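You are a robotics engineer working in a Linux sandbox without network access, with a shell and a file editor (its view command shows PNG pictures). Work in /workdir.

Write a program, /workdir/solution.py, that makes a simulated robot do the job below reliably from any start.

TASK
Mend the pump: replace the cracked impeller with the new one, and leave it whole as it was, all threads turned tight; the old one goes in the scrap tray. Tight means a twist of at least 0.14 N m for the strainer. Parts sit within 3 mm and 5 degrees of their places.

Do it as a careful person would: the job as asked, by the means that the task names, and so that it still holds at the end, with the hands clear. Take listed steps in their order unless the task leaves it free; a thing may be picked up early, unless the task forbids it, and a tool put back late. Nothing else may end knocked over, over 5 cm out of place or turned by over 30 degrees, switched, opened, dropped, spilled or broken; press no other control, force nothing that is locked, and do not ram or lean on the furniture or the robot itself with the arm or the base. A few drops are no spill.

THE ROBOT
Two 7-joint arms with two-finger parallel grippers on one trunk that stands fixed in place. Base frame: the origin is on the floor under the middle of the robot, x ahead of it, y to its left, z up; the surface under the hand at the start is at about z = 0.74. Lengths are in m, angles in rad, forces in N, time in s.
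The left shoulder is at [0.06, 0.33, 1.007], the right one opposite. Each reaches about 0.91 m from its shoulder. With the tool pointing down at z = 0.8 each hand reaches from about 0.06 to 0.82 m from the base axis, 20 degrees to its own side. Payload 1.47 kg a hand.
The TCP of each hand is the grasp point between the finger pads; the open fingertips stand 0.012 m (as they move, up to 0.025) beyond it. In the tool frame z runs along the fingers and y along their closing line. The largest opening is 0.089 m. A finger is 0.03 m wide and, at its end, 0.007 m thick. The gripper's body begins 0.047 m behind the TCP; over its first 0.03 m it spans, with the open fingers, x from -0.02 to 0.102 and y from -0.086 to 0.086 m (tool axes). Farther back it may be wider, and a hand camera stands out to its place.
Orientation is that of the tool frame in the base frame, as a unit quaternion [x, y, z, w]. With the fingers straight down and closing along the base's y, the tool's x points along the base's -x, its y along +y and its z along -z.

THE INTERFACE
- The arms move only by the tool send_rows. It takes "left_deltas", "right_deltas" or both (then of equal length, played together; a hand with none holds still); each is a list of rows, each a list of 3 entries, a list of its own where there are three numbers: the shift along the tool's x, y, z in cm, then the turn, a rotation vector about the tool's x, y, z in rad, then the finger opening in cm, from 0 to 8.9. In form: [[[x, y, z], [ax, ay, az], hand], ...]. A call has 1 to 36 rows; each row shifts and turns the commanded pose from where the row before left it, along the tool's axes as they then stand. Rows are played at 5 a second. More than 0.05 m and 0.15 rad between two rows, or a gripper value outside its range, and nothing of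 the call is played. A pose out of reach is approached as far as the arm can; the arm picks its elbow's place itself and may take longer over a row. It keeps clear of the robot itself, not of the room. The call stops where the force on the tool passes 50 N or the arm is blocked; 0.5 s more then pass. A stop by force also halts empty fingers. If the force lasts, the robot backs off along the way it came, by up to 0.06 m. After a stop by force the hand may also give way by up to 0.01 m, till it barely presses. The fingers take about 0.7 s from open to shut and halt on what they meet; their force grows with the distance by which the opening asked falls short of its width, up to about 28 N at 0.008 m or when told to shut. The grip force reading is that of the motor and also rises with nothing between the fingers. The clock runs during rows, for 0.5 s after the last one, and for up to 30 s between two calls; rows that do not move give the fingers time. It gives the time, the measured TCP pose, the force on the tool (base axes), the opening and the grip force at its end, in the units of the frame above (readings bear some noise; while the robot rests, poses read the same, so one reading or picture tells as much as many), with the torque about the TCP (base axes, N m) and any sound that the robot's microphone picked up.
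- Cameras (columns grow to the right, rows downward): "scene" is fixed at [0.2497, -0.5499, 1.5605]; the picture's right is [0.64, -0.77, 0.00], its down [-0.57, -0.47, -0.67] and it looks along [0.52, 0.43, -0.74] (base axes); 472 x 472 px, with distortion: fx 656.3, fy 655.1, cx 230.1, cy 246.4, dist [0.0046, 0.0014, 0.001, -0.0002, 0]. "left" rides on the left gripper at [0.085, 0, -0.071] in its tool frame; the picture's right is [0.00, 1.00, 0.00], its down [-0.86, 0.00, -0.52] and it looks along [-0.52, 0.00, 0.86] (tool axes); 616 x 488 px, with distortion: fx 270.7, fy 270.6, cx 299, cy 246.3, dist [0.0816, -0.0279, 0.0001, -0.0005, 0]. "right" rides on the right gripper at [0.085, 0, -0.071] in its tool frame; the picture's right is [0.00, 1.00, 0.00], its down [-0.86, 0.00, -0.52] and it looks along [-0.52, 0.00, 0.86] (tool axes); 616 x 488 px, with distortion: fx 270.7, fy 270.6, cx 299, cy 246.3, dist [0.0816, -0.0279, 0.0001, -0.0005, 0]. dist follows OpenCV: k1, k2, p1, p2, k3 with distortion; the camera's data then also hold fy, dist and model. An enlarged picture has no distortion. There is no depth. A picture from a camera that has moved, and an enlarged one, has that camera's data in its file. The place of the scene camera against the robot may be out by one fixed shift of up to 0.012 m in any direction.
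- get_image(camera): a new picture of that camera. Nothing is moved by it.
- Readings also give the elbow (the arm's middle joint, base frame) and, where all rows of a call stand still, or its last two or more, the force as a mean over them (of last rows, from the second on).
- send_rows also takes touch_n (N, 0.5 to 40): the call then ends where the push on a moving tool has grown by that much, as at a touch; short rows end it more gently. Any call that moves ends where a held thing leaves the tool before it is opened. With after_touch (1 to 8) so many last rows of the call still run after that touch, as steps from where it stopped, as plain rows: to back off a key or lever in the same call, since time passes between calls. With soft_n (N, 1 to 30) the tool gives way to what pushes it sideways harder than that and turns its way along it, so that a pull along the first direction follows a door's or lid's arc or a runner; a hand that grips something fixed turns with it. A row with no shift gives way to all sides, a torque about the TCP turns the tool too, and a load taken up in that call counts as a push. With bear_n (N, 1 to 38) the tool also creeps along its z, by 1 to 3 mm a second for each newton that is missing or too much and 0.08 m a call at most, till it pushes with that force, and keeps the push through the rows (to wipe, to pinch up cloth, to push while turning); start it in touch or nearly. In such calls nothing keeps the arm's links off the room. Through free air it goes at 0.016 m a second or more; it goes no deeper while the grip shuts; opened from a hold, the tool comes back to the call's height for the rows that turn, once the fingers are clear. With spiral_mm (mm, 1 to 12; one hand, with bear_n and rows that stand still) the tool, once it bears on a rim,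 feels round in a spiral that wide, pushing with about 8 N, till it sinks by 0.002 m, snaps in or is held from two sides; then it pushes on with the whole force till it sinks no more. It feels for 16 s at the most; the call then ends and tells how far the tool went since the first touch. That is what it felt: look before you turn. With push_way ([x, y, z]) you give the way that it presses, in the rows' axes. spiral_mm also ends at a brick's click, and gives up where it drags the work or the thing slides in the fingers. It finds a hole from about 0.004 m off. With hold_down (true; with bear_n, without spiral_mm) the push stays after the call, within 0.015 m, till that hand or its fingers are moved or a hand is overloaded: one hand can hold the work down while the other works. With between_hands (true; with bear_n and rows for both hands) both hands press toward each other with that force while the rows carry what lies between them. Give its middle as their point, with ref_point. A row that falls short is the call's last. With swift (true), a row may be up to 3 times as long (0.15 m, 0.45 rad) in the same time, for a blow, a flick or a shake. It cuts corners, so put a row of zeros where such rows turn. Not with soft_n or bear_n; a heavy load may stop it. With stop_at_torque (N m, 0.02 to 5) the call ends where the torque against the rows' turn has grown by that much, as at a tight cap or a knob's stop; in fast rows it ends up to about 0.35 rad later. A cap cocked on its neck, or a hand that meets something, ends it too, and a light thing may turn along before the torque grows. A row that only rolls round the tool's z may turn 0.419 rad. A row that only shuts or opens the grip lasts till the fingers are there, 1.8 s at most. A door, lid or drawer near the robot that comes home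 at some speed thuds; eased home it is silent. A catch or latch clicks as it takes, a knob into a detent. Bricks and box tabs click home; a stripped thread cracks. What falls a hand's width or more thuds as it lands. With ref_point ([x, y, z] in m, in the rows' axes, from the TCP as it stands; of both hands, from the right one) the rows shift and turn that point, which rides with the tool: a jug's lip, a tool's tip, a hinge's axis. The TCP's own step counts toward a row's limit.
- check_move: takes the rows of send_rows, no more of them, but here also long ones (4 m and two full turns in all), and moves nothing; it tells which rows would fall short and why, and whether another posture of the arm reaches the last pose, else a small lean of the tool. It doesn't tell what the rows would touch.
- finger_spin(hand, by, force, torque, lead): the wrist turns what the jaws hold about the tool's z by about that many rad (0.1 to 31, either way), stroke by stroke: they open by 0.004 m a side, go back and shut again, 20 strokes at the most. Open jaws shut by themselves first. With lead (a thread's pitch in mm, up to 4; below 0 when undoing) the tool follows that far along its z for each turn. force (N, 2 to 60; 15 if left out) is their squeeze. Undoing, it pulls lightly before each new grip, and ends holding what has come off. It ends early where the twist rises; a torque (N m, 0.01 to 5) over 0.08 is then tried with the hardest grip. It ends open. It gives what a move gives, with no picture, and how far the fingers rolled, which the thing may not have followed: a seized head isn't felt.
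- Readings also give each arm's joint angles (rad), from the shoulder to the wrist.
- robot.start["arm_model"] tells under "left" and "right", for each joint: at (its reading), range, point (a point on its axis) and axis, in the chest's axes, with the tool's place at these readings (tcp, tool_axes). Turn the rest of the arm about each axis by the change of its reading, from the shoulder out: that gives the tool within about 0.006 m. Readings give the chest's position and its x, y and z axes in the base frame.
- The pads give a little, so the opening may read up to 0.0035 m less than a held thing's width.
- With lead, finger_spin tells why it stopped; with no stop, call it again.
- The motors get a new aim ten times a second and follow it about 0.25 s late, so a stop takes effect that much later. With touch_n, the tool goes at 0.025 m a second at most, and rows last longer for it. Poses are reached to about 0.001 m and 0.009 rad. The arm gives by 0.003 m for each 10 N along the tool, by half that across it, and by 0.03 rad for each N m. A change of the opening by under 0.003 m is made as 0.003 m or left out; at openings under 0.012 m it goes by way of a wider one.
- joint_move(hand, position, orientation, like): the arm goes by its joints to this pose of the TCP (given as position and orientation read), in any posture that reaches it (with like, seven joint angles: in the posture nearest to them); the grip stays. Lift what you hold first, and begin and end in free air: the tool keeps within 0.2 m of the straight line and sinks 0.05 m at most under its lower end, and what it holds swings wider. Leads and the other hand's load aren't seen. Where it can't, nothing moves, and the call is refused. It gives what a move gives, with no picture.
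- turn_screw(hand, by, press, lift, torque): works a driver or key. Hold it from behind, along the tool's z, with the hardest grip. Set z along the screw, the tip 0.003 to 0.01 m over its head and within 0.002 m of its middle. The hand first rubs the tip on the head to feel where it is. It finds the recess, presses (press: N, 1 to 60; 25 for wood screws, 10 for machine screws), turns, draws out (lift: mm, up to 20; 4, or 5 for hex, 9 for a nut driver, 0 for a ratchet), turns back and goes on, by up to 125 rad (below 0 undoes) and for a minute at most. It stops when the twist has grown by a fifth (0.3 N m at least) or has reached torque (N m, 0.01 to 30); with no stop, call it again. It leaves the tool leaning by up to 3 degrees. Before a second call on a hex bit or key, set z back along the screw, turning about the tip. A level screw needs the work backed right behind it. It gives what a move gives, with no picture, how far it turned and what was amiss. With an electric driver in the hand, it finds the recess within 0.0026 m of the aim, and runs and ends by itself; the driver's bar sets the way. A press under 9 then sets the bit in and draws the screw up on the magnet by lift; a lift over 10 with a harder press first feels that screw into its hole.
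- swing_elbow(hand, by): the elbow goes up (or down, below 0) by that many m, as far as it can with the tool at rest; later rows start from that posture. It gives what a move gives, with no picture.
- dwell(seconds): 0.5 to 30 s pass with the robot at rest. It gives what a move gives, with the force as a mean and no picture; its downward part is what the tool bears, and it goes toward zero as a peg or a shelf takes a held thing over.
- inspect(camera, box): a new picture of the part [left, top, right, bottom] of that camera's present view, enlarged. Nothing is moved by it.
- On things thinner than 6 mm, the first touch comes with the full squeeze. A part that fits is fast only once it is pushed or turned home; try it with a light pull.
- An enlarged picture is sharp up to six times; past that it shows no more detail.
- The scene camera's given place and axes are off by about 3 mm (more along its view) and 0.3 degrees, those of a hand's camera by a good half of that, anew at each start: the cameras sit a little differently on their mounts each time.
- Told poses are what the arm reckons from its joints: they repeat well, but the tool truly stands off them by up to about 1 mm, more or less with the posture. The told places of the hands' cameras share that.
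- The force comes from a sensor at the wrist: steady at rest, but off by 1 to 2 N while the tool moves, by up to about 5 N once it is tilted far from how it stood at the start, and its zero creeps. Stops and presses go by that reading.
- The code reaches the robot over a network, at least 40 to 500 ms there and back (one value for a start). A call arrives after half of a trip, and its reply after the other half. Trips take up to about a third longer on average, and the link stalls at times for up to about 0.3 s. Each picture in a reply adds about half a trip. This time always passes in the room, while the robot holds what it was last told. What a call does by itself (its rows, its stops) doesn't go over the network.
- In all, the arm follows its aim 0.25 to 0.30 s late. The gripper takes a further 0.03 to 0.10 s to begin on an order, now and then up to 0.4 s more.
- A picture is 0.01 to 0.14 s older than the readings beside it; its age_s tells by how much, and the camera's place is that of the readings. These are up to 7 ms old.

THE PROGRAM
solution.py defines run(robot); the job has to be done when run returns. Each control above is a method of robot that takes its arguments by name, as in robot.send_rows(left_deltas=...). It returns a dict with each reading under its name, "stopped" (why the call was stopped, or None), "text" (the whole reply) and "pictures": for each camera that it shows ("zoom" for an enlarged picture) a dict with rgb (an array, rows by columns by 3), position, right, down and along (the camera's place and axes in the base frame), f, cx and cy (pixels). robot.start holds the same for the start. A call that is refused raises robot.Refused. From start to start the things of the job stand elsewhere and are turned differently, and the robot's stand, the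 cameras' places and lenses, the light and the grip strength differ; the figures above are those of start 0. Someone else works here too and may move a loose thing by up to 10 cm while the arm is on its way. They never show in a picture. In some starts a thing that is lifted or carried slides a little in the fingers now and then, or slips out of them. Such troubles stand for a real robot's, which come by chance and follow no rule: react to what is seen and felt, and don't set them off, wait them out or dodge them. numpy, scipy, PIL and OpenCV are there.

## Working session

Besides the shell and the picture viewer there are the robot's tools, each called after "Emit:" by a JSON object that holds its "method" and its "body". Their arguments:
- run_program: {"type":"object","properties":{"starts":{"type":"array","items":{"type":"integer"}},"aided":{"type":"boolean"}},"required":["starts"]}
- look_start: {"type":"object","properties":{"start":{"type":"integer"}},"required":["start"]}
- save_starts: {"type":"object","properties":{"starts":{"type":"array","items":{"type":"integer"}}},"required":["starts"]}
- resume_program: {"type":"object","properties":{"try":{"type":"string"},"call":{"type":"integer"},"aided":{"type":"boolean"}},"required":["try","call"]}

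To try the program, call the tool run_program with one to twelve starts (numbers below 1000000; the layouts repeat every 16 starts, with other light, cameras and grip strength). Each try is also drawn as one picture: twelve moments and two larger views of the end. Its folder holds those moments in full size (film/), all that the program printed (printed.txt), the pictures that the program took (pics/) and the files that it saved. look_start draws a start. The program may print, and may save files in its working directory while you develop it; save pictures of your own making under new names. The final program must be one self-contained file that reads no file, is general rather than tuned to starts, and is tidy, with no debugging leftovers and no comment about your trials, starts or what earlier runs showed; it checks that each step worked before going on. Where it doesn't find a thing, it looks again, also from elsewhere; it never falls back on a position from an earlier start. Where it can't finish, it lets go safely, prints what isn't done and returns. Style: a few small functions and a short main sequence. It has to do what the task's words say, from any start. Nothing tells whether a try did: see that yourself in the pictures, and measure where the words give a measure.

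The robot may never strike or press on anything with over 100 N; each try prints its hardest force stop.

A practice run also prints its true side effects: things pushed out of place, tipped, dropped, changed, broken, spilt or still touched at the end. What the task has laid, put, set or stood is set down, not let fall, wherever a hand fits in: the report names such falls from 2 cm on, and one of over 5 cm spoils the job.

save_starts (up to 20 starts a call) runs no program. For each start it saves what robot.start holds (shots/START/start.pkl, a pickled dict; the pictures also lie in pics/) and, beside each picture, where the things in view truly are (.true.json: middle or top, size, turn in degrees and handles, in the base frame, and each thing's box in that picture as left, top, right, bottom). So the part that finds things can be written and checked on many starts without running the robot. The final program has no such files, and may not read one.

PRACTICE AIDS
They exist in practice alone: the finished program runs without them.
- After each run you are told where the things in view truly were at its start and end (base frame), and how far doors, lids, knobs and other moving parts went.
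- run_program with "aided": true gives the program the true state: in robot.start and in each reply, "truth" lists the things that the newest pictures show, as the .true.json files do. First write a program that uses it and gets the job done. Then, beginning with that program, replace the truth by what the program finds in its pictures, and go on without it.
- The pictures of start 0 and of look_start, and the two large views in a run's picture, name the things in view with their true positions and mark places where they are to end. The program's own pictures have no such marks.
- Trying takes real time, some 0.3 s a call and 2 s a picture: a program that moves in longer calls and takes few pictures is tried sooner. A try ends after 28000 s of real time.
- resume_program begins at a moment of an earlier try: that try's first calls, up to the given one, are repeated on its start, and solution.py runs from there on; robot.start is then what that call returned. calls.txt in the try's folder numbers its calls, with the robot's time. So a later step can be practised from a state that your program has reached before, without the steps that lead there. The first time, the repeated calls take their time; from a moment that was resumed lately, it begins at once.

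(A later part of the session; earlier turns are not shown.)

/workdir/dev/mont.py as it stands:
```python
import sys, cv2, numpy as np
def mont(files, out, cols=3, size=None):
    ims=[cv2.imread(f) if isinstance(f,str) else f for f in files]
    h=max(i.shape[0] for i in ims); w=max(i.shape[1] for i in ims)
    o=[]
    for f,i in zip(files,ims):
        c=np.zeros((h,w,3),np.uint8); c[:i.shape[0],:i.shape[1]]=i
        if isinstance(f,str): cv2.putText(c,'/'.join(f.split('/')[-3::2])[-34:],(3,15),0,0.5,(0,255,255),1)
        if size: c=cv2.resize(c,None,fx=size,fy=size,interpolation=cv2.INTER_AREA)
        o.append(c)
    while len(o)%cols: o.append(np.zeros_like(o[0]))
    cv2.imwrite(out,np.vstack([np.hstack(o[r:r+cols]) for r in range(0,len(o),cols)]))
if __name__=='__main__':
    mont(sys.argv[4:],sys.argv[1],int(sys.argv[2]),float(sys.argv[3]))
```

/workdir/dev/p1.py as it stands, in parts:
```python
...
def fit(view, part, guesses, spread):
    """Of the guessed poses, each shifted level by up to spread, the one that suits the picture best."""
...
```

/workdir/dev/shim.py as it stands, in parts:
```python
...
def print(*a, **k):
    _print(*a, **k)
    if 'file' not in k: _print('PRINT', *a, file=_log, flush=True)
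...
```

```bash
cd /workdir; cut -c1-230 runs/011_start6/log.txt | sed -n '/pick>.*#\?/,$p' | tail -n +60 | head -75
```

```text
#70 t=189 bring>scrap>travel>cross>move>send l p=[0.5631 0.1971 0.9506] yaw=37 tilt=0.1 F=[-0.3  0.2  0. ] op=0.0145 gf=26.5 q7=-2.26  
    truth #70 cracked impeller [0.563, 0.197, 0.922] yaw=-73.0 tilt=0 z=[0.911, 0.934]
#71 t=190 bring>scrap>travel>cross>move>send l p=[0.563  0.1978 0.9335] yaw=37 tilt=0.1 F=[-0.2 -0.1 -0.1] op=0.0145 gf=25.8 q7=-2.27  
    truth #71 cracked impeller [0.563, 0.198, 0.905] yaw=-73.0 tilt=0 z=[0.894, 0.917]
#73 t=192 bring>scrap>put_down>travel>cross>move>send l p=[0.5577 0.1997 0.8131] yaw=37 tilt=0.3 F=[0.2 0.  0. ] op=0.0145 gf=26.0 q7=-2.30  
    truth #73 cracked impeller [0.557, 0.199, 0.785] yaw=-72.0 tilt=0 z=[0.773, 0.796]
#74 t=196 bring>scrap>put_down>feel>send l p=[0.5582 0.1996 0.7836] yaw=37 tilt=0.1 F=[0.  0.1 0.2] op=0.0145 gf=25.7 q7=-2.32 STOP stopped in row 17 (left hand): the force on the tool changed by as much as was asked; the commande
    truth #74 cracked impeller [0.558, 0.199, 0.756] yaw=-73.0 tilt=0 z=[0.744, 0.767]
#75 t=197 bring>scrap>put_down>release>set_opening>wait>send l p=[0.5582 0.1996 0.7835] yaw=37 tilt=0.1 F=[-0.4  0.1  0.1] op=0.0363 gf=0.0 q7=-2.32  
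    truth #75 cracked impeller [0.558, 0.199, 0.755] yaw=-72.0 tilt=0 z=[0.744, 0.767]
#76 t=198 bring>scrap>put_down>rise>move>send l p=[0.5579 0.1997 0.8072] yaw=37 tilt=0.3 F=[-0.1  0.1 -0.1] op=0.0363 gf=0.0 q7=-2.31  
    fit10 #78 cracked impeller [0.5582 0.1998 0.7555] axis=[0. 0. 1.] score=0.71 err=[0.1553 0.8379 0.5   ] tilt=0
    fit11 #82 new impeller [ 0.651  -0.1972  0.7515] axis=[0. 0. 1.] score=0.72 err=[-1.  -1.2  0.5] tilt=0
#83 t=201 bring>pick>hover>travel>cross>rise>move>send l p=[0.5578 0.1993 0.8654] yaw=37 tilt=0.3 F=[0.2 0.2 0. ] op=0.0363 gf=0.0 q7=-2.29  
#84 t=205 bring>pick>hover>travel>cross>move>send l p=[0.3005 0.3595 1.1212] yaw=36 tilt=0.5 F=[-0.1  0.1 -0.2] op=0.0363 gf=0.0 q7=-2.41  
#85 t=206 bring>pick>hover>travel>cross>move>send l p=[0.3005 0.3592 1.1202] yaw=36 tilt=0.3 F=[-0.2  0.3  0. ] op=0.0363 gf=0.0 q7=-2.42  
#86 t=210 bring>pick>hover>travel>cross>move>send r p=[ 0.6525 -0.1985  0.8656] yaw=-16 tilt=0.1 F=[-0.1 -0.7  0.7] op=0.0389 gf=0.1 q7=-2.97  
    truth #86 leaflet [0.819, -0.59, 0.873] yaw=-90.0 tilt=0 z=[0.74, 1.005]
#87 t=212 bring>pick>hover>travel>cross>move>send r p=[ 0.6508 -0.1976  0.8024] yaw=-16 tilt=0.3 F=[-0.3 -0.6  0.4] op=0.0389 gf=0.1 q7=-3.02  
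    truth #87 leaflet [0.784, 0.095, 0.873] yaw=-90.0 tilt=0 z=[0.74, 1.005]
    truth #87 leaflet [0.819, -0.59, 0.873] yaw=-90.0 tilt=0 z=[0.74, 1.005]
    truth #88 leaflet [0.784, 0.095, 0.873] yaw=-90.0 tilt=0 z=[0.74, 1.005]
    truth #88 leaflet [0.819, -0.59, 0.873] yaw=-90.0 tilt=0 z=[0.74, 1.005]
    truth #89 leaflet [0.784, 0.095, 0.873] yaw=-90.0 tilt=0 z=[0.74, 1.005]
    truth #89 leaflet [0.819, -0.59, 0.873] yaw=-90.0 tilt=0 z=[0.74, 1.005]
    fit12 #89 new impeller [ 0.6517 -0.1958  0.7515] axis=[0. 0. 1.] score=0.50 err=[-0.3  0.2  0.5] tilt=0
#90 t=215 bring>pick>feel>send r p=[ 0.6514 -0.1952  0.7799] yaw=-16 tilt=0.2 F=[-0.4 -0.5  0.3] op=0.0389 gf=0.1 q7=-3.00  
    truth #90 leaflet [0.784, 0.095, 0.873] yaw=-90.0 tilt=0 z=[0.74, 1.005]
    truth #90 leaflet [0.819, -0.59, 0.873] yaw=-90.0 tilt=0 z=[0.74, 1.005]
#91 t=216 bring>pick>set_opening>wait>send r p=[ 0.6512 -0.195   0.7798] yaw=-16 tilt=0.2 F=[-0.5 -0.5  0.2] op=0.0145 gf=26.0 q7=-3.00  
    truth #91 new impeller [0.652, -0.195, 0.752] yaw=161.0 tilt=0 z=[0.74, 0.763]
    truth #91 leaflet [0.784, 0.095, 0.873] yaw=-90.0 tilt=0 z=[0.74, 1.005]
    truth #91 leaflet [0.819, -0.59, 0.873] yaw=-90.0 tilt=0 z=[0.74, 1.005]
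    truth #92 leaflet [0.784, 0.095, 0.873] yaw=-90.0 tilt=0 z=[0.74, 1.005]
    truth #92 leaflet [0.819, -0.59, 0.873] yaw=-90.0 tilt=0 z=[0.74, 1.005]
    truth #93 leaflet [0.784, 0.095, 0.873] yaw=-90.0 tilt=0 z=[0.74, 1.005]
    truth #93 leaflet [0.819, -0.59, 0.873] yaw=-90.0 tilt=0 z=[0.74, 1.005]
    truth #94 leaflet [0.784, 0.095, 0.873] yaw=-90.0 tilt=0 z=[0.74, 1.005]
    truth #94 leaflet [0.819, -0.59, 0.873] yaw=-90.0 tilt=0 z=[0.74, 1.005]
#95 t=221 bring>mount>set_aside>put_down>travel>cross>rise>move>send r p=[ 0.6508 -0.1956  0.9496] yaw=-16 tilt=0.2 F=[-0.2 -0.3 -0.4] op=0.0145 gf=26.3 q7=-2.89  
    truth #95 new impeller [0.652, -0.196, 0.921] yaw=161.0 tilt=0 z=[0.91, 0.933]
    truth #95 leaflet [0.784, 0.095, 0.873] yaw=-90.0 tilt=0 z=[0.74, 1.005]
    truth #95 leaflet [0.819, -0.59, 0.873] yaw=-90.0 tilt=0 z=[0.74, 1.005]
#96 t=225 bring>mount>set_aside>put_down>travel>cross>move>send r p=[0.4111 0.1517 0.9502] yaw=2 tilt=0.4 F=[-0.2 -0.6  0.2] op=0.0145 gf=26.2 q7=-2.42  
    truth #96 new impeller [0.412, 0.152, 0.922] yaw=179.0 tilt=0 z=[0.91, 0.933]
    truth #96 leaflet [0.784, 0.095, 0.873] yaw=-90.0 tilt=0 z=[0.74, 1.005]
#97 t=227 bring>mount>set_aside>put_down>travel>cross>move>send r p=[0.4099 0.1507 0.81  ] yaw=3 tilt=0.4 F=[-0.3  0.   0.3] op=0.0145 gf=26.2 q7=-2.50  
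    truth #97 new impeller [0.41, 0.151, 0.782] yaw=179.0 tilt=0 z=[0.77, 0.793]
#98 t=232 bring>mount>set_aside>put_down>feel>send r p=[0.4093 0.1515 0.7799] yaw=3 tilt=0.3 F=[-0.3 -0.3  0.8] op=0.0145 gf=25.8 q7=-2.52 STOP stopped in row 18 (right hand): the force on the tool changed by as much as was asked;
    truth #98 new impeller [0.41, 0.152, 0.752] yaw=180.0 tilt=0 z=[0.74, 0.763]
#99 t=233 bring>mount>set_aside>put_down>release>set_opening>wait>send r p=[0.4093 0.1515 0.7798] yaw=3 tilt=0.3 F=[-0.4 -0.4  0.3] op=0.037 gf=0.0 q7=-2.52  
    truth #99 new impeller [0.41, 0.152, 0.751] yaw=180.0 tilt=0 z=[0.74, 0.763]
#100 t=234 bring>mount>set_aside>put_down>rise>move>send r p=[0.4087 0.1511 0.803 ] yaw=3 tilt=0.3 F=[-0.6 -0.4  0. ] op=0.037 gf=0.0 q7=-2.50  
    fit13 #102 new impeller [0.4099 0.1512 0.7515] axis=[0. 0. 1.] score=0.46 err=[-0.05 -0.8   0.5 ] tilt=0
#103 t=236 bring>pick>hover>travel>cross>rise>move>send r p=[0.4096 0.1508 0.8652] yaw=3 tilt=0.3 F=[-0.2 -0.4  0.4] op=0.037 gf=0.2 q7=-2.46  
#104 t=242 bring>pick>hover>travel>cross>move>send r p=[ 0.2989 -0.3601  1.1195] yaw=-36 tilt=0.4 F=[-0.4 -0.2  0.3] op=0.037 gf=0.1 q7=-1.93  
#105 t=242 bring>pick>hover>travel>cross>move>send r p=[ 0.3003 -0.3603  1.1195] yaw=-36 tilt=0.2 F=[-0.4 -0.1  0.3] op=0.037 gf=0.1 q7=-1.93  
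#106 t=248 bring>pick>hover>travel>cross>move>send l p=[0.4102 0.15   0.8653] yaw=-152 tilt=0.3 F=[0.2 0.1 0.1] op=0.0396 gf=0.0 q7=0.84  
#107 t=249 bring>pick>hover>travel>cross>move>send l p=[0.4098 0.1525 0.8025] yaw=-152 tilt=0.2 F=[0.1 0.3 0. ] op=0.0396 gf=0.1 q7=1.03  
    fit14 #109 new impeller [0.4093 0.1519 0.7515] axis=[0. 0. 1.] score=0.76 err=[-0.65 -0.1   0.5 ] tilt=0
#110 t=252 bring>pick>feel>send l p=[0.4088 0.1519 0.7799] yaw=-152 tilt=0.2 F=[ 0.   0.2 -0.1] op=0.0396 gf=0.1 q7=1.16  
#111 t=254 bring>pick>set_opening>wait>send l p=[0.4088 0.1521 0.78  ] yaw=-152 tilt=0.2 F=[0.  0.5 0.4] op=0.0149 gf=25.7 q7=1.16  
    truth #111 new impeller [0.41, 0.152, 0.752] yaw=179.0 tilt=0 z=[0.74, 0.763]
#112 t=256 bring>mount>travel>cross>rise>move>send l p=[0.4094 0.1525 0.9502] yaw=-152 tilt=0.2 F=[ 0.   0.  -0.1] op=0.0149 gf=26.0 q7=0.75  
    truth #112 new impeller [0.41, 0.153, 0.922] yaw=179.0 tilt=1 z=[0.91, 0.934]
#113 t=261 bring>mount>travel>cross>move>send l p=[0.57   0.011  0.9508] yaw=58 tilt=0.1 F=[-0.1  0.6  0.2] op=0.0149 gf=25.8 q7=-1.27  
    truth #113 new impeller [0.569, 0.01, 0.923] yaw=29.0 tilt=0 z=[0.911, 0.934]
#114 t=262 bring>mount>travel>cross>move>send l p=[0.5703 0.0108 0.9492] yaw=58 tilt=0.4 F=[-0.2  0.2 -0.1] op=0.0149 gf=25.4 q7=-1.27  
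    truth #114 new impeller [0.57, 0.01, 0.921] yaw=29.0 tilt=1 z=[0.91, 0.933]
#115 t=269 bring>mount>feel>send l p=[0.5699 0.0109 0.9136] yaw=59 tilt=0.4 F=[-0.2  0.2  0.1] op=0.0149 gf=25.9 q7=-1.25  
    truth #115 new impeller [0.57, 0.01, 0.885] yaw=29.0 tilt=1 z=[0.874, 0.897]
#116 t=272 bring>mount>feel>send l p=[0.5702 0.0106 0.9073] yaw=59 tilt=0.3 F=[-1.   1.4  5. ] op=0.0149 gf=25.7 q7=-1.25  
    truth #116 new impeller [0.57, 0.01, 0.88] yaw=29.0 tilt=0 z=[0.868, 0.891]
#117 t=273 bring>mount>release>set_opening>wait>send l p=[0.5701 0.0107 0.9073] yaw=59 tilt=0.4 F=[-0.2  0.2  0.1] op=0.037 gf=0.0 q7=-1.25  
    truth #117 new impeller [0.57, 0.01, 0.879] yaw=29.0 tilt=0 z=[0.868, 0.891]
```

View /workdir/runs/011_start6/film.png

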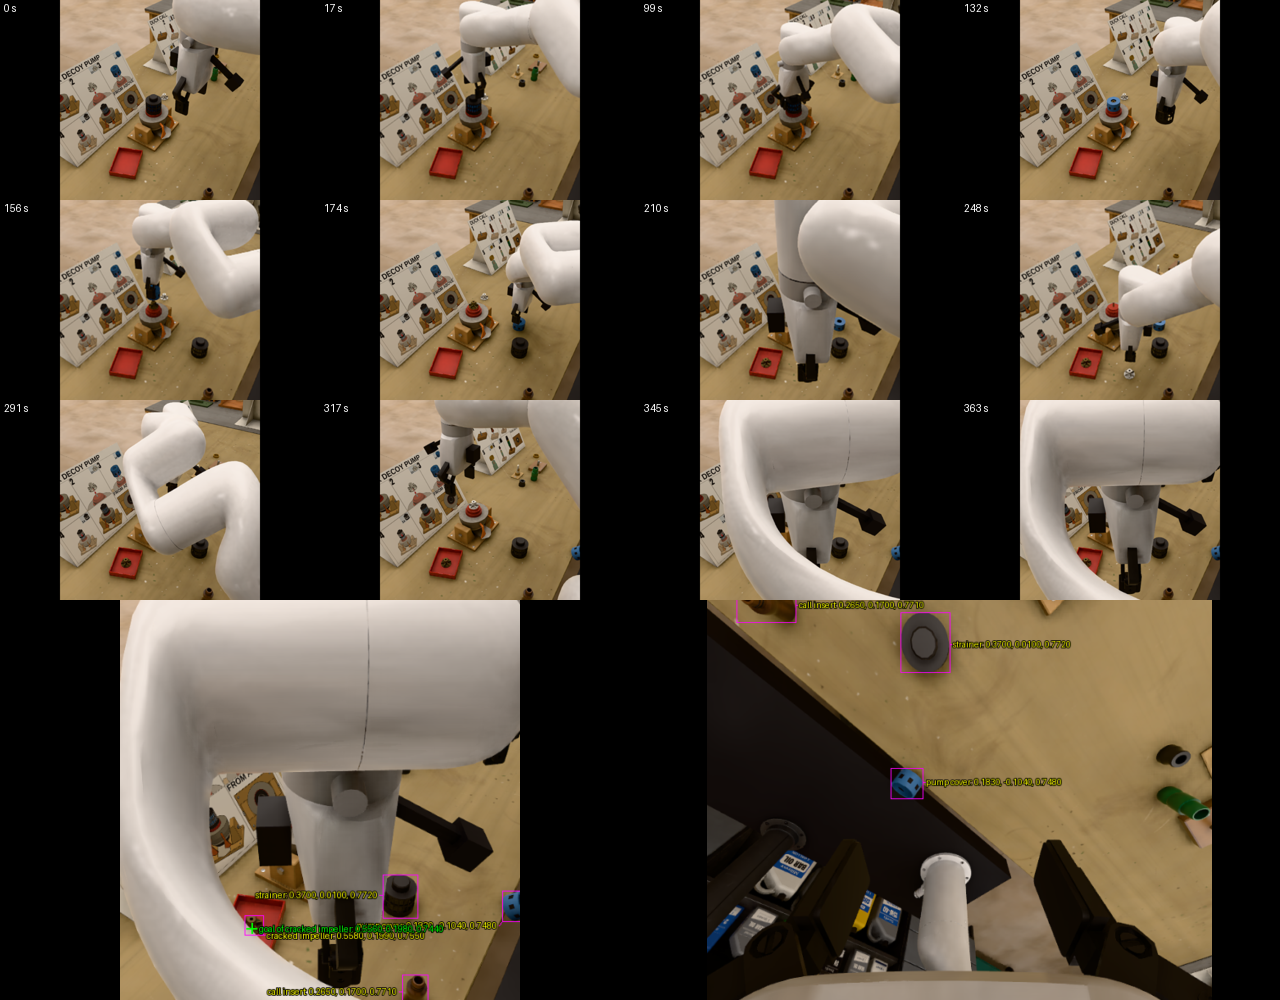

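```bash
cd /workdir && for s in 4 5 6; do echo "=== $s"; grep -v leaflet runs/011_start$s/log.txt | grep -B9 -A8 "slipped out" | cut -c1-330; done
```

```text
=== 4
#26 t=126 bring>pick>rise>move>send r p=[ 0.6692 -0.1395  0.9504] yaw=6 tilt=0.6 F=[ 0.   0.  -0.4] op=0.0575 gf=28.3 q7=-2.79  
    truth #26 strainer [0.67, -0.14, 0.947] yaw=-49.0 tilt=1 z=[0.914, 0.98]
#27 t=128 bring>set_aside>travel>cross>move>send r p=[ 0.4697 -0.1397  0.9503] yaw=-26 tilt=0.3 F=[ 0.  -0.2  0.1] op=0.0573 gf=26.8 q7=-2.27  
    truth #27 strainer [0.47, -0.14, 0.947] yaw=-78.0 tilt=1 z=[0.914, 0.98]
#28 t=129 bring>set_aside>travel>cross>move>send r p=[ 0.4692 -0.1388  0.9496] yaw=-27 tilt=0.3 F=[ 0.1 -0.1 -0.3] op=0.0573 gf=26.6 q7=-2.26  
    truth #28 strainer [0.47, -0.139, 0.947] yaw=-79.0 tilt=1 z=[0.914, 0.98]
    truth #30 cracked impeller [0.67, -0.14, 0.879] yaw=-90.0 tilt=0 z=[0.868, 0.891]
#32 t=132 bring>set_aside>put_down>travel>cross>move>send r p=[ 0.4707 -0.0603  0.8657] yaw=-18 tilt=0.1 F=[0.  0.  0.2] op=0.0 gf=22.2 q7=-2.13 STOP stopped in row 5 (right hand): the held thing left the tool; the commanded pose is now the measured one {'heard': 'thud'}
    truth #32 strainer [0.54, -0.106, 0.775] yaw=-5.0 tilt=151 z=[0.728, 0.822]
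PRINT the strainer slipped out of the fingers; trying again
    truth #33 strainer [0.541, -0.097, 0.775] yaw=28.0 tilt=158 z=[0.733, 0.818]
    truth #34 strainer [0.557, -0.086, 0.774] yaw=57.0 tilt=171 z=[0.737, 0.812]
    truth #35 strainer [0.553, -0.091, 0.773] yaw=62.0 tilt=178 z=[0.74, 0.806]
    truth #36 strainer [0.553, -0.09, 0.773] yaw=62.0 tilt=180 z=[0.74, 0.805]
    fit6 #36 strainer [ 0.5578 -0.0757  0.7725] axis=[0. 0. 1.] score=0.44 err=[ 4.8 14.3 -0.5] tilt=180
    truth #37 strainer [0.553, -0.09, 0.772] yaw=62.0 tilt=180 z=[0.74, 0.805]
    fit7 #37 strainer [0.5801 0.6169 0.7725] axis=[0. 0. 1.] score=0.15 err=[ 27.1 706.9   0.5] tilt=180
    fit8 #38 strainer [0.5953 0.0864 0.7725] axis=[0. 0. 1.] score=0.15 err=[ 42.3 176.4   0.5] tilt=180
--
#87 t=200 bring>pick>hover>travel>cross>move>send r p=[ 0.4711 -0.182   0.8028] yaw=133 tilt=0.2 F=[-0.1 -0.1  0.1] op=0.04 gf=0.0 q7=1.15  
    fit16 #89 new impeller [ 0.4729 -0.1832  0.7515] axis=[0. 0. 1.] score=0.53 err=[-0.1 -0.2  0.5] tilt=0
#90 t=203 bring>pick>feel>send r p=[ 0.4736 -0.1832  0.7805] yaw=134 tilt=0.3 F=[ 0.   0.  -0.1] op=0.04 gf=0.0 q7=1.14  
#91 t=204 bring>pick>set_opening>wait>send r p=[ 0.4734 -0.1828  0.7804] yaw=134 tilt=0.3 F=[-0.1  0.1  0.1] op=0.0147 gf=27.9 q7=1.14  
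    truth #91 new impeller [0.473, -0.183, 0.752] yaw=-25.0 tilt=1 z=[0.74, 0.764]
#92 t=206 bring>mount>travel>cross>rise>move>send r p=[ 0.4725 -0.1831  0.95  ] yaw=134 tilt=0.2 F=[-0.2  0.  -0.3] op=0.0147 gf=27.5 q7=1.15  
    truth #92 new impeller [0.472, -0.183, 0.921] yaw=-25.0 tilt=1 z=[0.909, 0.933]
#93 t=209 bring>mount>travel>cross>move>send r p=[ 0.5534 -0.1647  0.9493] yaw=-155 tilt=0.4 F=[ 0.1  0.  -0.2] op=0.0 gf=22.4 q7=-0.11 STOP stopped in row 10 (right hand): the held thing left the tool; the commanded pose is now the measured one {'heard': 'thud'}
    truth #93 new impeller [0.542, -0.167, 0.753] yaw=96.0 tilt=0 z=[0.741, 0.764]
PRINT the new impeller slipped out of the fingers; trying again
    truth #94 new impeller [0.542, -0.167, 0.751] yaw=96.0 tilt=0 z=[0.74, 0.763]
    fit17 #97 new impeller [ 0.5398 -0.1659  0.7515] axis=[0. 0. 1.] score=0.77 err=[-2.2  1.1  0.5] tilt=0
#98 t=215 bring>pick>hover>travel>cross>move>send r p=[ 0.5401 -0.1658  0.9498] yaw=-10 tilt=0.4 F=[0.  0.2 0. ] op=0.0389 gf=0.0 q7=-2.62  
#99 t=217 bring>pick>hover>travel>cross>move>send r p=[ 0.5402 -0.1665  0.8025] yaw=-10 tilt=0.4 F=[0.  0.2 0. ] op=0.0389 gf=0.1 q7=-2.56  
    fit18 #101 new impeller [ 0.5414 -0.167   0.7515] axis=[0. 0. 1.] score=0.41 err=[-0.6  0.   0.5] tilt=0
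#102 t=220 bring>pick>feel>send r p=[ 0.5409 -0.1673  0.7795] yaw=-10 tilt=0.2 F=[ 0.  -0.1  0. ] op=0.0389 gf=0.1 q7=-2.57  
#103 t=221 bring>pick>set_opening>wait>send r p=[ 0.5411 -0.1673  0.78  ] yaw=-10 tilt=0.2 F=[ 0.   0.  -0.2] op=0.0145 gf=27.4 q7=-2.57  
    truth #103 new impeller [0.542, -0.167, 0.752] yaw=97.0 tilt=1 z=[0.74, 0.764]
=== 5
#91 t=224 bring>scrap>travel>cross>rise>move>send l p=[0.5212 0.138  0.8646] yaw=-171 tilt=0.3 F=[-0.1  0.2 -0.4] op=0.0148 gf=27.9 q7=0.53  
    truth #91 cracked impeller [0.52, 0.138, 0.835] yaw=-72.0 tilt=1 z=[0.824, 0.847]
#92 t=229 bring>scrap>travel>cross>move>send l p=[0.7427 0.1488 0.9337] yaw=37 tilt=3.3 F=[-0.2  0.4 -0.3] op=0.0148 gf=28.2 q7=-2.18  
    truth #92 cracked impeller [0.746, 0.15, 0.904] yaw=136.0 tilt=3 z=[0.892, 0.917]
#93 t=230 bring>scrap>travel>cross>move>send l p=[0.7413 0.1475 0.9343] yaw=37 tilt=3.6 F=[ 0.2  0.1 -0.5] op=0.0148 gf=28.2 q7=-2.17  
    truth #93 cracked impeller [0.744, 0.149, 0.905] yaw=136.0 tilt=3 z=[0.893, 0.918]
    truth #94 cracked impeller [0.744, 0.149, 0.906] yaw=136.0 tilt=3 z=[0.893, 0.919]
#95 t=231 bring>scrap>put_down>travel>cross>move>send l p=[0.7397 0.1493 0.8691] yaw=36 tilt=1.7 F=[ 0.1 -0.1 -0.4] op=0.0 gf=20.4 q7=-2.17 STOP stopped in row 3 (left hand): the held thing left the tool; the commanded pose is now the measured one {'heard': 'thud'}
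    truth #95 cracked impeller [0.763, 0.132, 0.758] yaw=136.0 tilt=2 z=[0.745, 0.77]
PRINT the cracked impeller slipped out of the fingers; trying again
    truth #96 cracked impeller [0.762, 0.134, 0.755] yaw=135.0 tilt=0 z=[0.744, 0.767]
    fit12 #99 cracked impeller [ 0.6116 -0.4551  0.7515] axis=[0. 0. 1.] score=0.31 err=[-150.4 -589.1   -3.5] tilt=0
    fit13 #100 cracked impeller [0.7627 0.1336 0.7515] axis=[0. 0. 1.] score=0.71 err=[ 0.7 -0.4 -3.5] tilt=0
    fit14 #104 new impeller [ 0.5643 -0.042   0.7515] axis=[0. 0. 1.] score=0.17 err=[-176.7   -8.     0.5] tilt=0
    fit15 #105 new impeller [ 0.7395 -0.0351  0.7515] axis=[0. 0. 1.] score=0.70 err=[-1.5 -1.1  0.5] tilt=0
#106 t=240 bring>pick>hover>travel>cross>move>send l p=[0.2997 0.3597 1.1203] yaw=36 tilt=0.4 F=[-0.1 -0.3 -0.2] op=0.0 gf=20.4 q7=-2.66  
#107 t=241 bring>pick>hover>travel>cross>move>send l p=[0.3007 0.3604 1.1203] yaw=35 tilt=0.5 F=[-0.2 -0.1 -0.2] op=0.0 gf=20.5 q7=-2.66  
#108 t=246 bring>pick>hover>travel>cross>move>send r p=[ 0.74   -0.0352  0.9488] yaw=-155 tilt=11.4 F=[0.3 0.1 0.2] op=0.0396 gf=0.0 q7=0.05  
=== 6
#123 t=281 bring>pick>hover>travel>cross>move>send l p=[ 0.4299 -0.1095  0.814 ] yaw=2 tilt=0.5 F=[-0.1  0.   0.3] op=0.0716 gf=0.0 q7=-1.77  
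    fit16 #125 pump cover [ 0.43   -0.1091  0.7565] axis=[0. 0. 1.] score=0.84 err=[0.05 0.9  0.5 ] tilt=0
#126 t=285 bring>pick>feel>send l p=[ 0.43   -0.1092  0.7732] yaw=2 tilt=0.4 F=[-0.1  0.   0.1] op=0.0716 gf=0.0 q7=-1.75  
#127 t=287 bring>pick>set_opening>wait>send l p=[ 0.43   -0.1091  0.7732] yaw=2 tilt=0.4 F=[-0.2  0.3  0.3] op=0.0465 gf=25.7 q7=-1.75  
    truth #127 pump cover [0.43, -0.109, 0.757] yaw=-107.0 tilt=0 z=[0.74, 0.773]
#128 t=289 bring>mount>travel>cross>rise>move>send l p=[ 0.4301 -0.1089  0.95  ] yaw=2 tilt=0.4 F=[ 0.   0.2 -0.3] op=0.0465 gf=26.2 q7=-1.88  
    truth #128 pump cover [0.43, -0.109, 0.934] yaw=-107.0 tilt=0 z=[0.917, 0.95]
#129 t=291 bring>mount>travel>cross>move>send l p=[ 0.5178 -0.0335  0.9491] yaw=12 tilt=0.4 F=[0.  0.3 0.1] op=0.0 gf=3.3 q7=-1.91 STOP stopped in row 6 (left hand): the held thing left the tool; the commanded pose is now the measured one 
    truth #129 pump cover [0.208, -0.13, 0.767] yaw=149.0 tilt=149 z=[0.74, 0.794]
PRINT the pump cover slipped out of the fingers; trying again
    truth #130 pump cover [0.185, -0.108, 0.753] yaw=-118.0 tilt=122 z=[0.716, 0.79]
    truth #131 pump cover [0.183, -0.105, 0.748] yaw=-118.0 tilt=143 z=[0.715, 0.781]
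#133 t=294 bring><lambda>>above_seat>find>viewpoints>travel>cross>move>send l p=[0.3903 0.0107 1.0602] yaw=7 tilt=0.2 F=[0.1 0.1 0. ] op=0.0888 gf=0.1 q7=-2.02  
    truth #133 pump cover [0.183, -0.105, 0.748] yaw=-119.0 tilt=141 z=[0.714, 0.781]
#134 t=295 bring><lambda>>above_seat>find>viewpoints>travel>cross>move>send l p=[0.3887 0.0106 1.0604] yaw=7 tilt=0.2 F=[-0.2  0.1  0.4] op=0.0888 gf=0.2 q7=-2.01  
#138 t=299 bring><lambda>>above_seat>find>viewpoints>travel>cross>move>send l p=[0.299  0.3598 1.1189] yaw=36 tilt=0.2 F=[-0.2  0.2  0.1] op=0.0888 gf=0.1 q7=-1.74  
#139 t=300 bring><lambda>>above_seat>find>viewpoints>travel>cross>move>send l p=[0.2998 0.3602 1.1198] yaw=36 tilt=0.3 F=[-0.2  0.2 -0.1] op=0.0888 gf=0.1 q7=-1.74  
#140 t=304 bring><lambda>>above_seat>find>viewpoints>travel>cross>move>send r p=[0.3906 0.0096 1.0604] yaw=-6 tilt=0.2 F=[ 0.  -1.1  0.4] op=0.0888 gf=0.0 q7=-2.23  
```

```bash
cd /workdir && cat > dev/slides.py <<'E'
import re,sys,numpy as np
for f in sys.argv[1:]:
    cur=None; ref={}
    for l in open(f):
        m=re.match(r'#(\d+) t=(\d+) (\S+) ([lr]) p=\[(.*?)\] yaw=(\S+) tilt=(\S+) F=.*op=(\S+) gf=(\S+)',l)
        if m:
            cur=dict(n=int(m[1]),st=m[3],p=np.array(m[5].split(),float),yaw=float(m[6]),tilt=float(m[7]),op=float(m[8]),gf=float(m[9]))
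            if cur['gf']<15 or cur['op']<0.005: ref={}
            continue
        m=re.match(r'\s+truth #(\d+) (.*?) \[(.*?)\] yaw=(\S+) tilt=(\S+)',l)
        if m and cur and int(m[1])==cur['n'] and cur['gf']>15 and cur['op']>0.005:
            c=np.array(m[3].split(','),float); d=c-cur['p']
            if np.linalg.norm(d)>0.05: continue
            want={'strainer':0.058,'pump cover':0.047,'new impeller':0.0146,'cracked impeller':0.0146}.get(m[2],9)
            if abs(want-cur['op'])>0.005: continue
            a=np.radians(cur['yaw']); d=np.array([-np.cos(a)*d[0]-np.sin(a)*d[1],-np.sin(a)*d[0]+np.cos(a)*d[1],-d[2]])*1e3
            v=np.r_[d,float(m[5])-cur['tilt'],cur['tilt']]
            r=ref.get(m[2])
            if r is not None and (np.abs(v-r)[:3].max()>2.6+0.5*abs(v[4]-r[4]) or abs(v[3]-r[3])>2.5+2*abs(v[4]-r[4])): print(f,cur['n'],cur['st'][-40:],m[2],r.round(1),'->',v.round(1))
            ref[m[2]]=v
E
python3 dev/slides.py runs/01[01]_start*/log.txt; grep -h "truth.*call insert" runs/011_start6/log.txt | head -3; grep -c . runs/011_start13/log.txt; grep "pump cover" runs/011_start13/log.txt | cut -c1-150
```

```text
runs/011_start9/log.txt 128 bring>mount>feel>send strainer [ 0.4 -0.3  3.8 -0.1  0.1] -> [3.6 0.2 3.8 8.8 0.2]
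runs/011_start9/log.txt 129 bring>mount>feel>send strainer [3.6 0.2 3.8 8.8 0.2] -> [ 0.6 -0.1  2.7 -0.1  0.1]
    truth #1 call insert [0.265, 0.17, 0.771] yaw=-86.0 tilt=0 z=[0.74, 0.803]
206
    truth #1 pump cover [0.67, 0.01, 0.878] yaw=-90.0 tilt=0 z=[0.862, 0.895]
    fit7 #44 pump cover [0.671  0.0119 0.8785] axis=[0. 0. 1.] score=0.52 err=[0.95 1.9  0.5 ] tilt=0
    truth #46 pump cover [0.669, 0.01, 0.879] yaw=-89.0 tilt=0 z=[0.862, 0.895]
    truth #47 pump cover [0.669, 0.01, 0.93] yaw=-89.0 tilt=0 z=[0.913, 0.946]
    truth #48 pump cover [0.469, 0.01, 0.93] yaw=-99.0 tilt=1 z=[0.913, 0.947]
    truth #49 pump cover [0.47, 0.01, 0.93] yaw=-100.0 tilt=0 z=[0.914, 0.947]
    truth #52 pump cover [0.47, 0.01, 0.931] yaw=-100.0 tilt=0 z=[0.914, 0.947]
    truth #53 pump cover [0.47, -0.11, 0.846] yaw=-109.0 tilt=0 z=[0.829, 0.862]
    truth #54 pump cover [0.469, -0.11, 0.783] yaw=-109.0 tilt=0 z=[0.767, 0.8]
    truth #55 pump cover [0.469, -0.109, 0.757] yaw=-109.0 tilt=0 z=[0.74, 0.773]
    truth #56 pump cover [0.469, -0.11, 0.756] yaw=-109.0 tilt=0 z=[0.74, 0.773]
    fit8 #59 pump cover [ 0.471  -0.1084  0.7565] axis=[0. 0. 1.] score=0.50 err=[1.95 1.6  0.5 ] tilt=0
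    fit18 #132 pump cover [ 0.4708 -0.1085  0.7565] axis=[0. 0. 1.] score=0.52 err=[1.75 1.5  0.5 ] tilt=0
    truth #134 pump cover [0.469, -0.108, 0.757] yaw=-108.0 tilt=0 z=[0.74, 0.773]
    truth #135 pump cover [0.469, -0.108, 0.931] yaw=-108.0 tilt=0 z=[0.914, 0.947]
    truth #136 pump cover [0.668, 0.01, 0.932] yaw=-63.0 tilt=0 z=[0.916, 0.949]
    truth #138 pump cover [0.668, 0.009, 0.896] yaw=-63.0 tilt=1 z=[0.879, 0.913]
    truth #139 pump cover [0.669, 0.009, 0.879] yaw=-63.0 tilt=0 z=[0.862, 0.895]
    truth #140 pump cover [0.669, 0.009, 0.878] yaw=-63.0 tilt=0 z=[0.862, 0.895]
    fit19 #143 pump cover [0.6693 0.0117 0.8785] axis=[0. 0. 1.] score=0.49 err=[0.25 2.7  0.5 ] tilt=0
```

```bash
cd /workdir && grep -v leaflet runs/011_start7/log.txt | tail -32 | cut -c1-260; grep -v leaflet runs/011_start14/log.txt | grep -B8 -A3 "PRINT the pump" | cut -c1-200
```

```text
    truth #125 strainer [0.42, 0.061, 0.948] yaw=79.0 tilt=0 z=[0.916, 0.981]
#126 t=294 bring>mount>travel>cross>move>send l p=[0.6198 0.0583 0.9501] yaw=37 tilt=0.2 F=[-0.4 -0.3 -0.3] op=0.0583 gf=27.9 q7=-2.03  
    truth #126 strainer [0.62, 0.058, 0.948] yaw=101.0 tilt=0 z=[0.915, 0.981]
#127 t=295 bring>mount>travel>cross>move>send l p=[0.6194 0.0609 0.9493] yaw=37 tilt=0.5 F=[-0.7 -0.1 -0.4] op=0.0583 gf=28.1 q7=-2.03  
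    truth #127 strainer [0.62, 0.061, 0.947] yaw=101.0 tilt=0 z=[0.914, 0.98]
#128 t=303 bring>mount>feel>send l p=[0.6206 0.0606 0.9135] yaw=37 tilt=0.1 F=[-0.5  0.  -0.2] op=0.0583 gf=28.0 q7=-2.03  
    truth #128 strainer [0.621, 0.06, 0.911] yaw=101.0 tilt=0 z=[0.879, 0.944]
#129 t=309 bring>mount>feel>send l p=[0.6213 0.0611 0.8951] yaw=37 tilt=0.8 F=[-0.3  0.  -0.1] op=0.0583 gf=27.8 q7=-2.04 STOP stopped in row 26 (left hand): the force on the tool changed by as much as was asked; the commanded pose now l 
    truth #129 pump cover [0.621, 0.06, 0.878] yaw=-90.0 tilt=0 z=[0.862, 0.895]
    truth #129 strainer [0.622, 0.061, 0.893] yaw=101.0 tilt=3 z=[0.859, 0.927]
#130 t=310 bring>mount>release>set_opening>wait>send l p=[0.6215 0.0611 0.8956] yaw=37 tilt=0.8 F=[-0.4  0.  -0.1] op=0.0805 gf=0.0 q7=-2.04  
    truth #130 strainer [0.62, 0.06, 0.889] yaw=101.0 tilt=0 z=[0.856, 0.921]
#131 t=311 bring>mount>rise>move>send l p=[0.6214 0.0612 0.9553] yaw=37 tilt=0.8 F=[-0.5  0.  -0.3] op=0.0805 gf=0.2 q7=-2.04  
    fit18 #133 strainer [0.6199 0.0602 0.8885] axis=[0. 0. 1.] score=0.52 err=[-0.1   0.15 -0.5 ] tilt=0
#134 t=316 tighten>travel>cross>move>send l p=[0.6201 0.0596 0.9595] yaw=152 tilt=0.2 F=[-0.4  0.  -0.1] op=0.0805 gf=0.0 q7=-0.12  
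#135 t=317 tighten>travel>cross>move>send l p=[0.6199 0.0611 0.9608] yaw=152 tilt=0.4 F=[-0.3  0.1 -0.1] op=0.0805 gf=0.1 q7=-0.12  
#136 t=322 tighten>feel>send l p=[0.6199 0.0609 0.8916] yaw=152 tilt=0.2 F=[-0.4  0.1  0. ] op=0.0805 gf=0.0 q7=-0.13  
#137 t=385 tighten>spin l p=[0.6198 0.06   0.887 ] yaw=-8 tilt=0.8 F=[-0.3  0.1 -0.2] op=0.0716 gf=0.1 q7=-2.62  {'fingers rolled': 18.5, 'strokes': 7}
    truth #137 strainer [0.62, 0.06, 0.883] yaw=121.0 tilt=0 z=[0.85, 0.915]
#138 t=386 tighten>release>set_opening>wait>send l p=[0.6199 0.0601 0.887 ] yaw=-8 tilt=0.8 F=[-0.3  0.2 -0.2] op=0.0883 gf=0.1 q7=-2.62  
#139 t=388 tighten>rise>move>send l p=[0.6192 0.0596 0.9605] yaw=-8 tilt=0.8 F=[-0.1  0.3  0.2] op=0.0883 gf=0.0 q7=-2.65  
    fit19 #141 strainer [0.6201 0.0604 0.8825] axis=[0. 0. 1.] score=0.53 err=[ 0.1   0.35 -0.5 ] tilt=0
#142 t=394 tighten>travel>cross>move>send l p=[0.6201 0.0611 0.9542] yaw=152 tilt=0.4 F=[-0.4  0.1 -0.1] op=0.0815 gf=0.2 q7=-0.02  
#143 t=395 tighten>travel>cross>move>send l p=[0.6206 0.0597 0.9555] yaw=152 tilt=0.2 F=[-0.5  0.  -0.1] op=0.0815 gf=0.1 q7=-0.01  
#144 t=401 tighten>feel>send l p=[0.6207 0.0598 0.8849] yaw=152 tilt=0.1 F=[-0.3  0.2 -0.2] op=0.0815 gf=0.1 q7=0.01  
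#145 t=413 tighten>spin l p=[0.6205 0.0595 0.8851] yaw=139 tilt=0.2 F=[-0.4  0.2  0.1] op=0.0721 gf=0.0 q7=-0.21 STOP the twist at the wrist rose to the torque asked for {'fingers rolled': 0.017, 'strokes': 2}
    truth #145 strainer [0.62, 0.06, 0.883] yaw=106.0 tilt=0 z=[0.85, 0.915]
#146 t=414 tighten>release>set_opening>wait>send l p=[0.6205 0.0596 0.8851] yaw=139 tilt=0.2 F=[-0.4  0.1  0.1] op=0.0888 gf=0.0 q7=-0.21  
#147 t=416 tighten>rise>move>send l p=[0.6204 0.0598 0.9552] yaw=139 tilt=0.2 F=[-0.4  0.2  0.5] op=0.0888 gf=0.0 q7=-0.22  
    fit20 #149 strainer [0.6201 0.06   0.8825] axis=[0. 0. 1.] score=0.49 err=[ 0.1  -0.05 -0.5 ] tilt=0
PRINT The pump is mended.
#150 t=418 rise>move>send l p=[0.6204 0.0597 0.9991] yaw=139 tilt=0.1 F=[-0.2  0.2 -0.5] op=0.0888 gf=0.0 q7=-0.22  
#98 t=256 bring>mount>rise>move>send r p=[ 0.6208 -0.0903  0.9279] yaw=-19 tilt=0.5 F=[-0.1  0.2 -0.7] op=0.0367 gf=0.1 q7=-2.26  
    fit14 #100 new impeller [ 0.6215 -0.0907  0.8795] axis=[0. 0. 1.] score=0.51 err=[ 1.5  -0.65  0.5 ] tilt=0
#101 t=259 bring>pick>hover>travel>cross>rise>move>send r p=[ 0.6212 -0.0904  0.9493] yaw=-19 tilt=0.3 F=[-0.1  0.3 -0.5] op=0.072 gf=0.1 q7=-2.27  
#102 t=264 bring>pick>hover>travel>cross>move>send r p=[ 0.3817 -0.2092  0.9506] yaw=-169 tilt=0.3 F=[-0.4  0.1  0.4] op=0.072 gf=0.0 q7=0.00  
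#103 t=266 bring>pick>hover>travel>cross>move>send r p=[ 0.3816 -0.21    0.813 ] yaw=-169 tilt=0.2 F=[0.  0.3 0. ] op=0.072 gf=0.0 q7=0.08  
    truth #103 pump cover [0.353, -0.167, 0.756] yaw=-93.0 tilt=0 z=[0.74, 0.773]
    truth #104 pump cover [0.349, -0.161, 0.756] yaw=-93.0 tilt=0 z=[0.74, 0.773]
    fit15 #105 pump cover [ 0.3761 -0.1843  0.7565] axis=[0. 0. 1.] score=0.04 err=[ 27.1  -23.25   0.5 ] tilt=0
PRINT the pump cover is not where it was thought to be; trying again
    fit16 #109 pump cover [ 0.3559 -0.1573  0.7565] axis=[0. 0. 1.] score=0.83 err=[6.9 3.7 0.5] tilt=0
#110 t=270 bring>pick>hover>travel>cross>rise>move>send r p=[ 0.3816 -0.21    0.8659] yaw=-168 tilt=0.3 F=[0.  0.  0.2] op=0.072 gf=0.1 q7=0.03  
#111 t=275 bring>pick>hover>travel>cross>move>send r p=[ 0.3571 -0.1573  0.8643] yaw=75 tilt=0.3 F=[-0.1  0.3  0. ] op=0.072 gf=0.1 q7=2.05  
```

```bash
cd /workdir && cat > dev/scores.py <<'E'
import re,sys,numpy as np,collections
for f in sys.argv[1:]:
    good=collections.defaultdict(list); bad=[]
    for l in open(f):
        m=re.match(r'\s+fit(\d+) #(\d+) (.*?) \[.*score=(\S+) err=\[(.*?)\] tilt=(\d+)',l)
        if m:
            e=np.array(m[5].split(),float)
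            (good[m[3].split()[0][:3]] if np.linalg.norm(e)<14 else bad).append(float(m[4]))
    print(f.split('/')[1],' '.join(f"{k}:{min(v):.2f}-{max(v):.2f}" for k,v in good.items()),'| false max',max(bad,default=0))
E
python3 dev/scores.py runs/01[01]_start*/log.txt; python3 dev/mont.py dev/m.png 4 0.6 runs/011_start13/fit0[3478].jpg runs/011_start13/fit1[0-7].jpg
```

```text
010_start0 str:0.47-0.61 pum:0.84-0.89 cra:0.66-0.70 new:0.73-0.79 | false max 0.0
010_start1 str:0.42-0.64 pum:0.53-0.67 cra:0.49-0.52 new:0.56-0.77 | false max 0
010_start2 str:0.39-0.62 pum:0.56-0.61 cra:0.51-0.52 new:0.47-0.73 | false max 0
010_start3 str:0.48-0.63 pum:0.87-0.89 cra:0.52-0.70 new:0.65-0.74 | false max 0
011_start10 str:0.45-0.62 pum:0.68-0.77 cra:0.55-0.57 new:0.51-0.70 | false max 0.23
011_start11 str:0.49-0.65 pum:0.85-0.88 cra:0.59-0.65 new:0.71-0.75 | false max 0
011_start12 str:0.37-0.60 pum:0.60-0.86 cra:0.65-0.68 new:0.64-0.77 | false max 0
011_start13 str:0.38-0.66 pum:0.49-0.52 cra:0.46-0.51 new:0.40-0.79 | false max 0
011_start14 str:0.43-0.65 pum:0.69-0.83 cra:0.58-0.59 new:0.51-0.75 | false max 0.04
011_start15 str:0.43-0.65 pum:0.75-0.79 cra:0.57-0.61 new:0.58-0.77 | false max 0
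011_start4 str:0.24-0.65 pum:0.48-0.57 cra:0.48-0.54 new:0.41-0.77 | false max 0.45
011_start5 str:0.47-0.64 pum:0.76-0.82 cra:0.57-0.71 new:0.58-0.70 | false max 0.31
011_start6 str:0.48-0.66 pum:0.84-0.86 cra:0.67-0.71 new:0.46-0.76 | false max 0
011_start7 str:0.49-0.60 pum:0.86-0.87 cra:0.64-0.69 new:0.60-0.75 | false max 0
011_start8 str:0.51-0.63 pum:0.87-0.88 cra:0.69-0.74 new:0.67-0.76 | false max 0
011_start9 str:0.46-0.65 pum:0.65-0.70 cra:0.55-0.60 new:0.53-0.73 | false max 0
```

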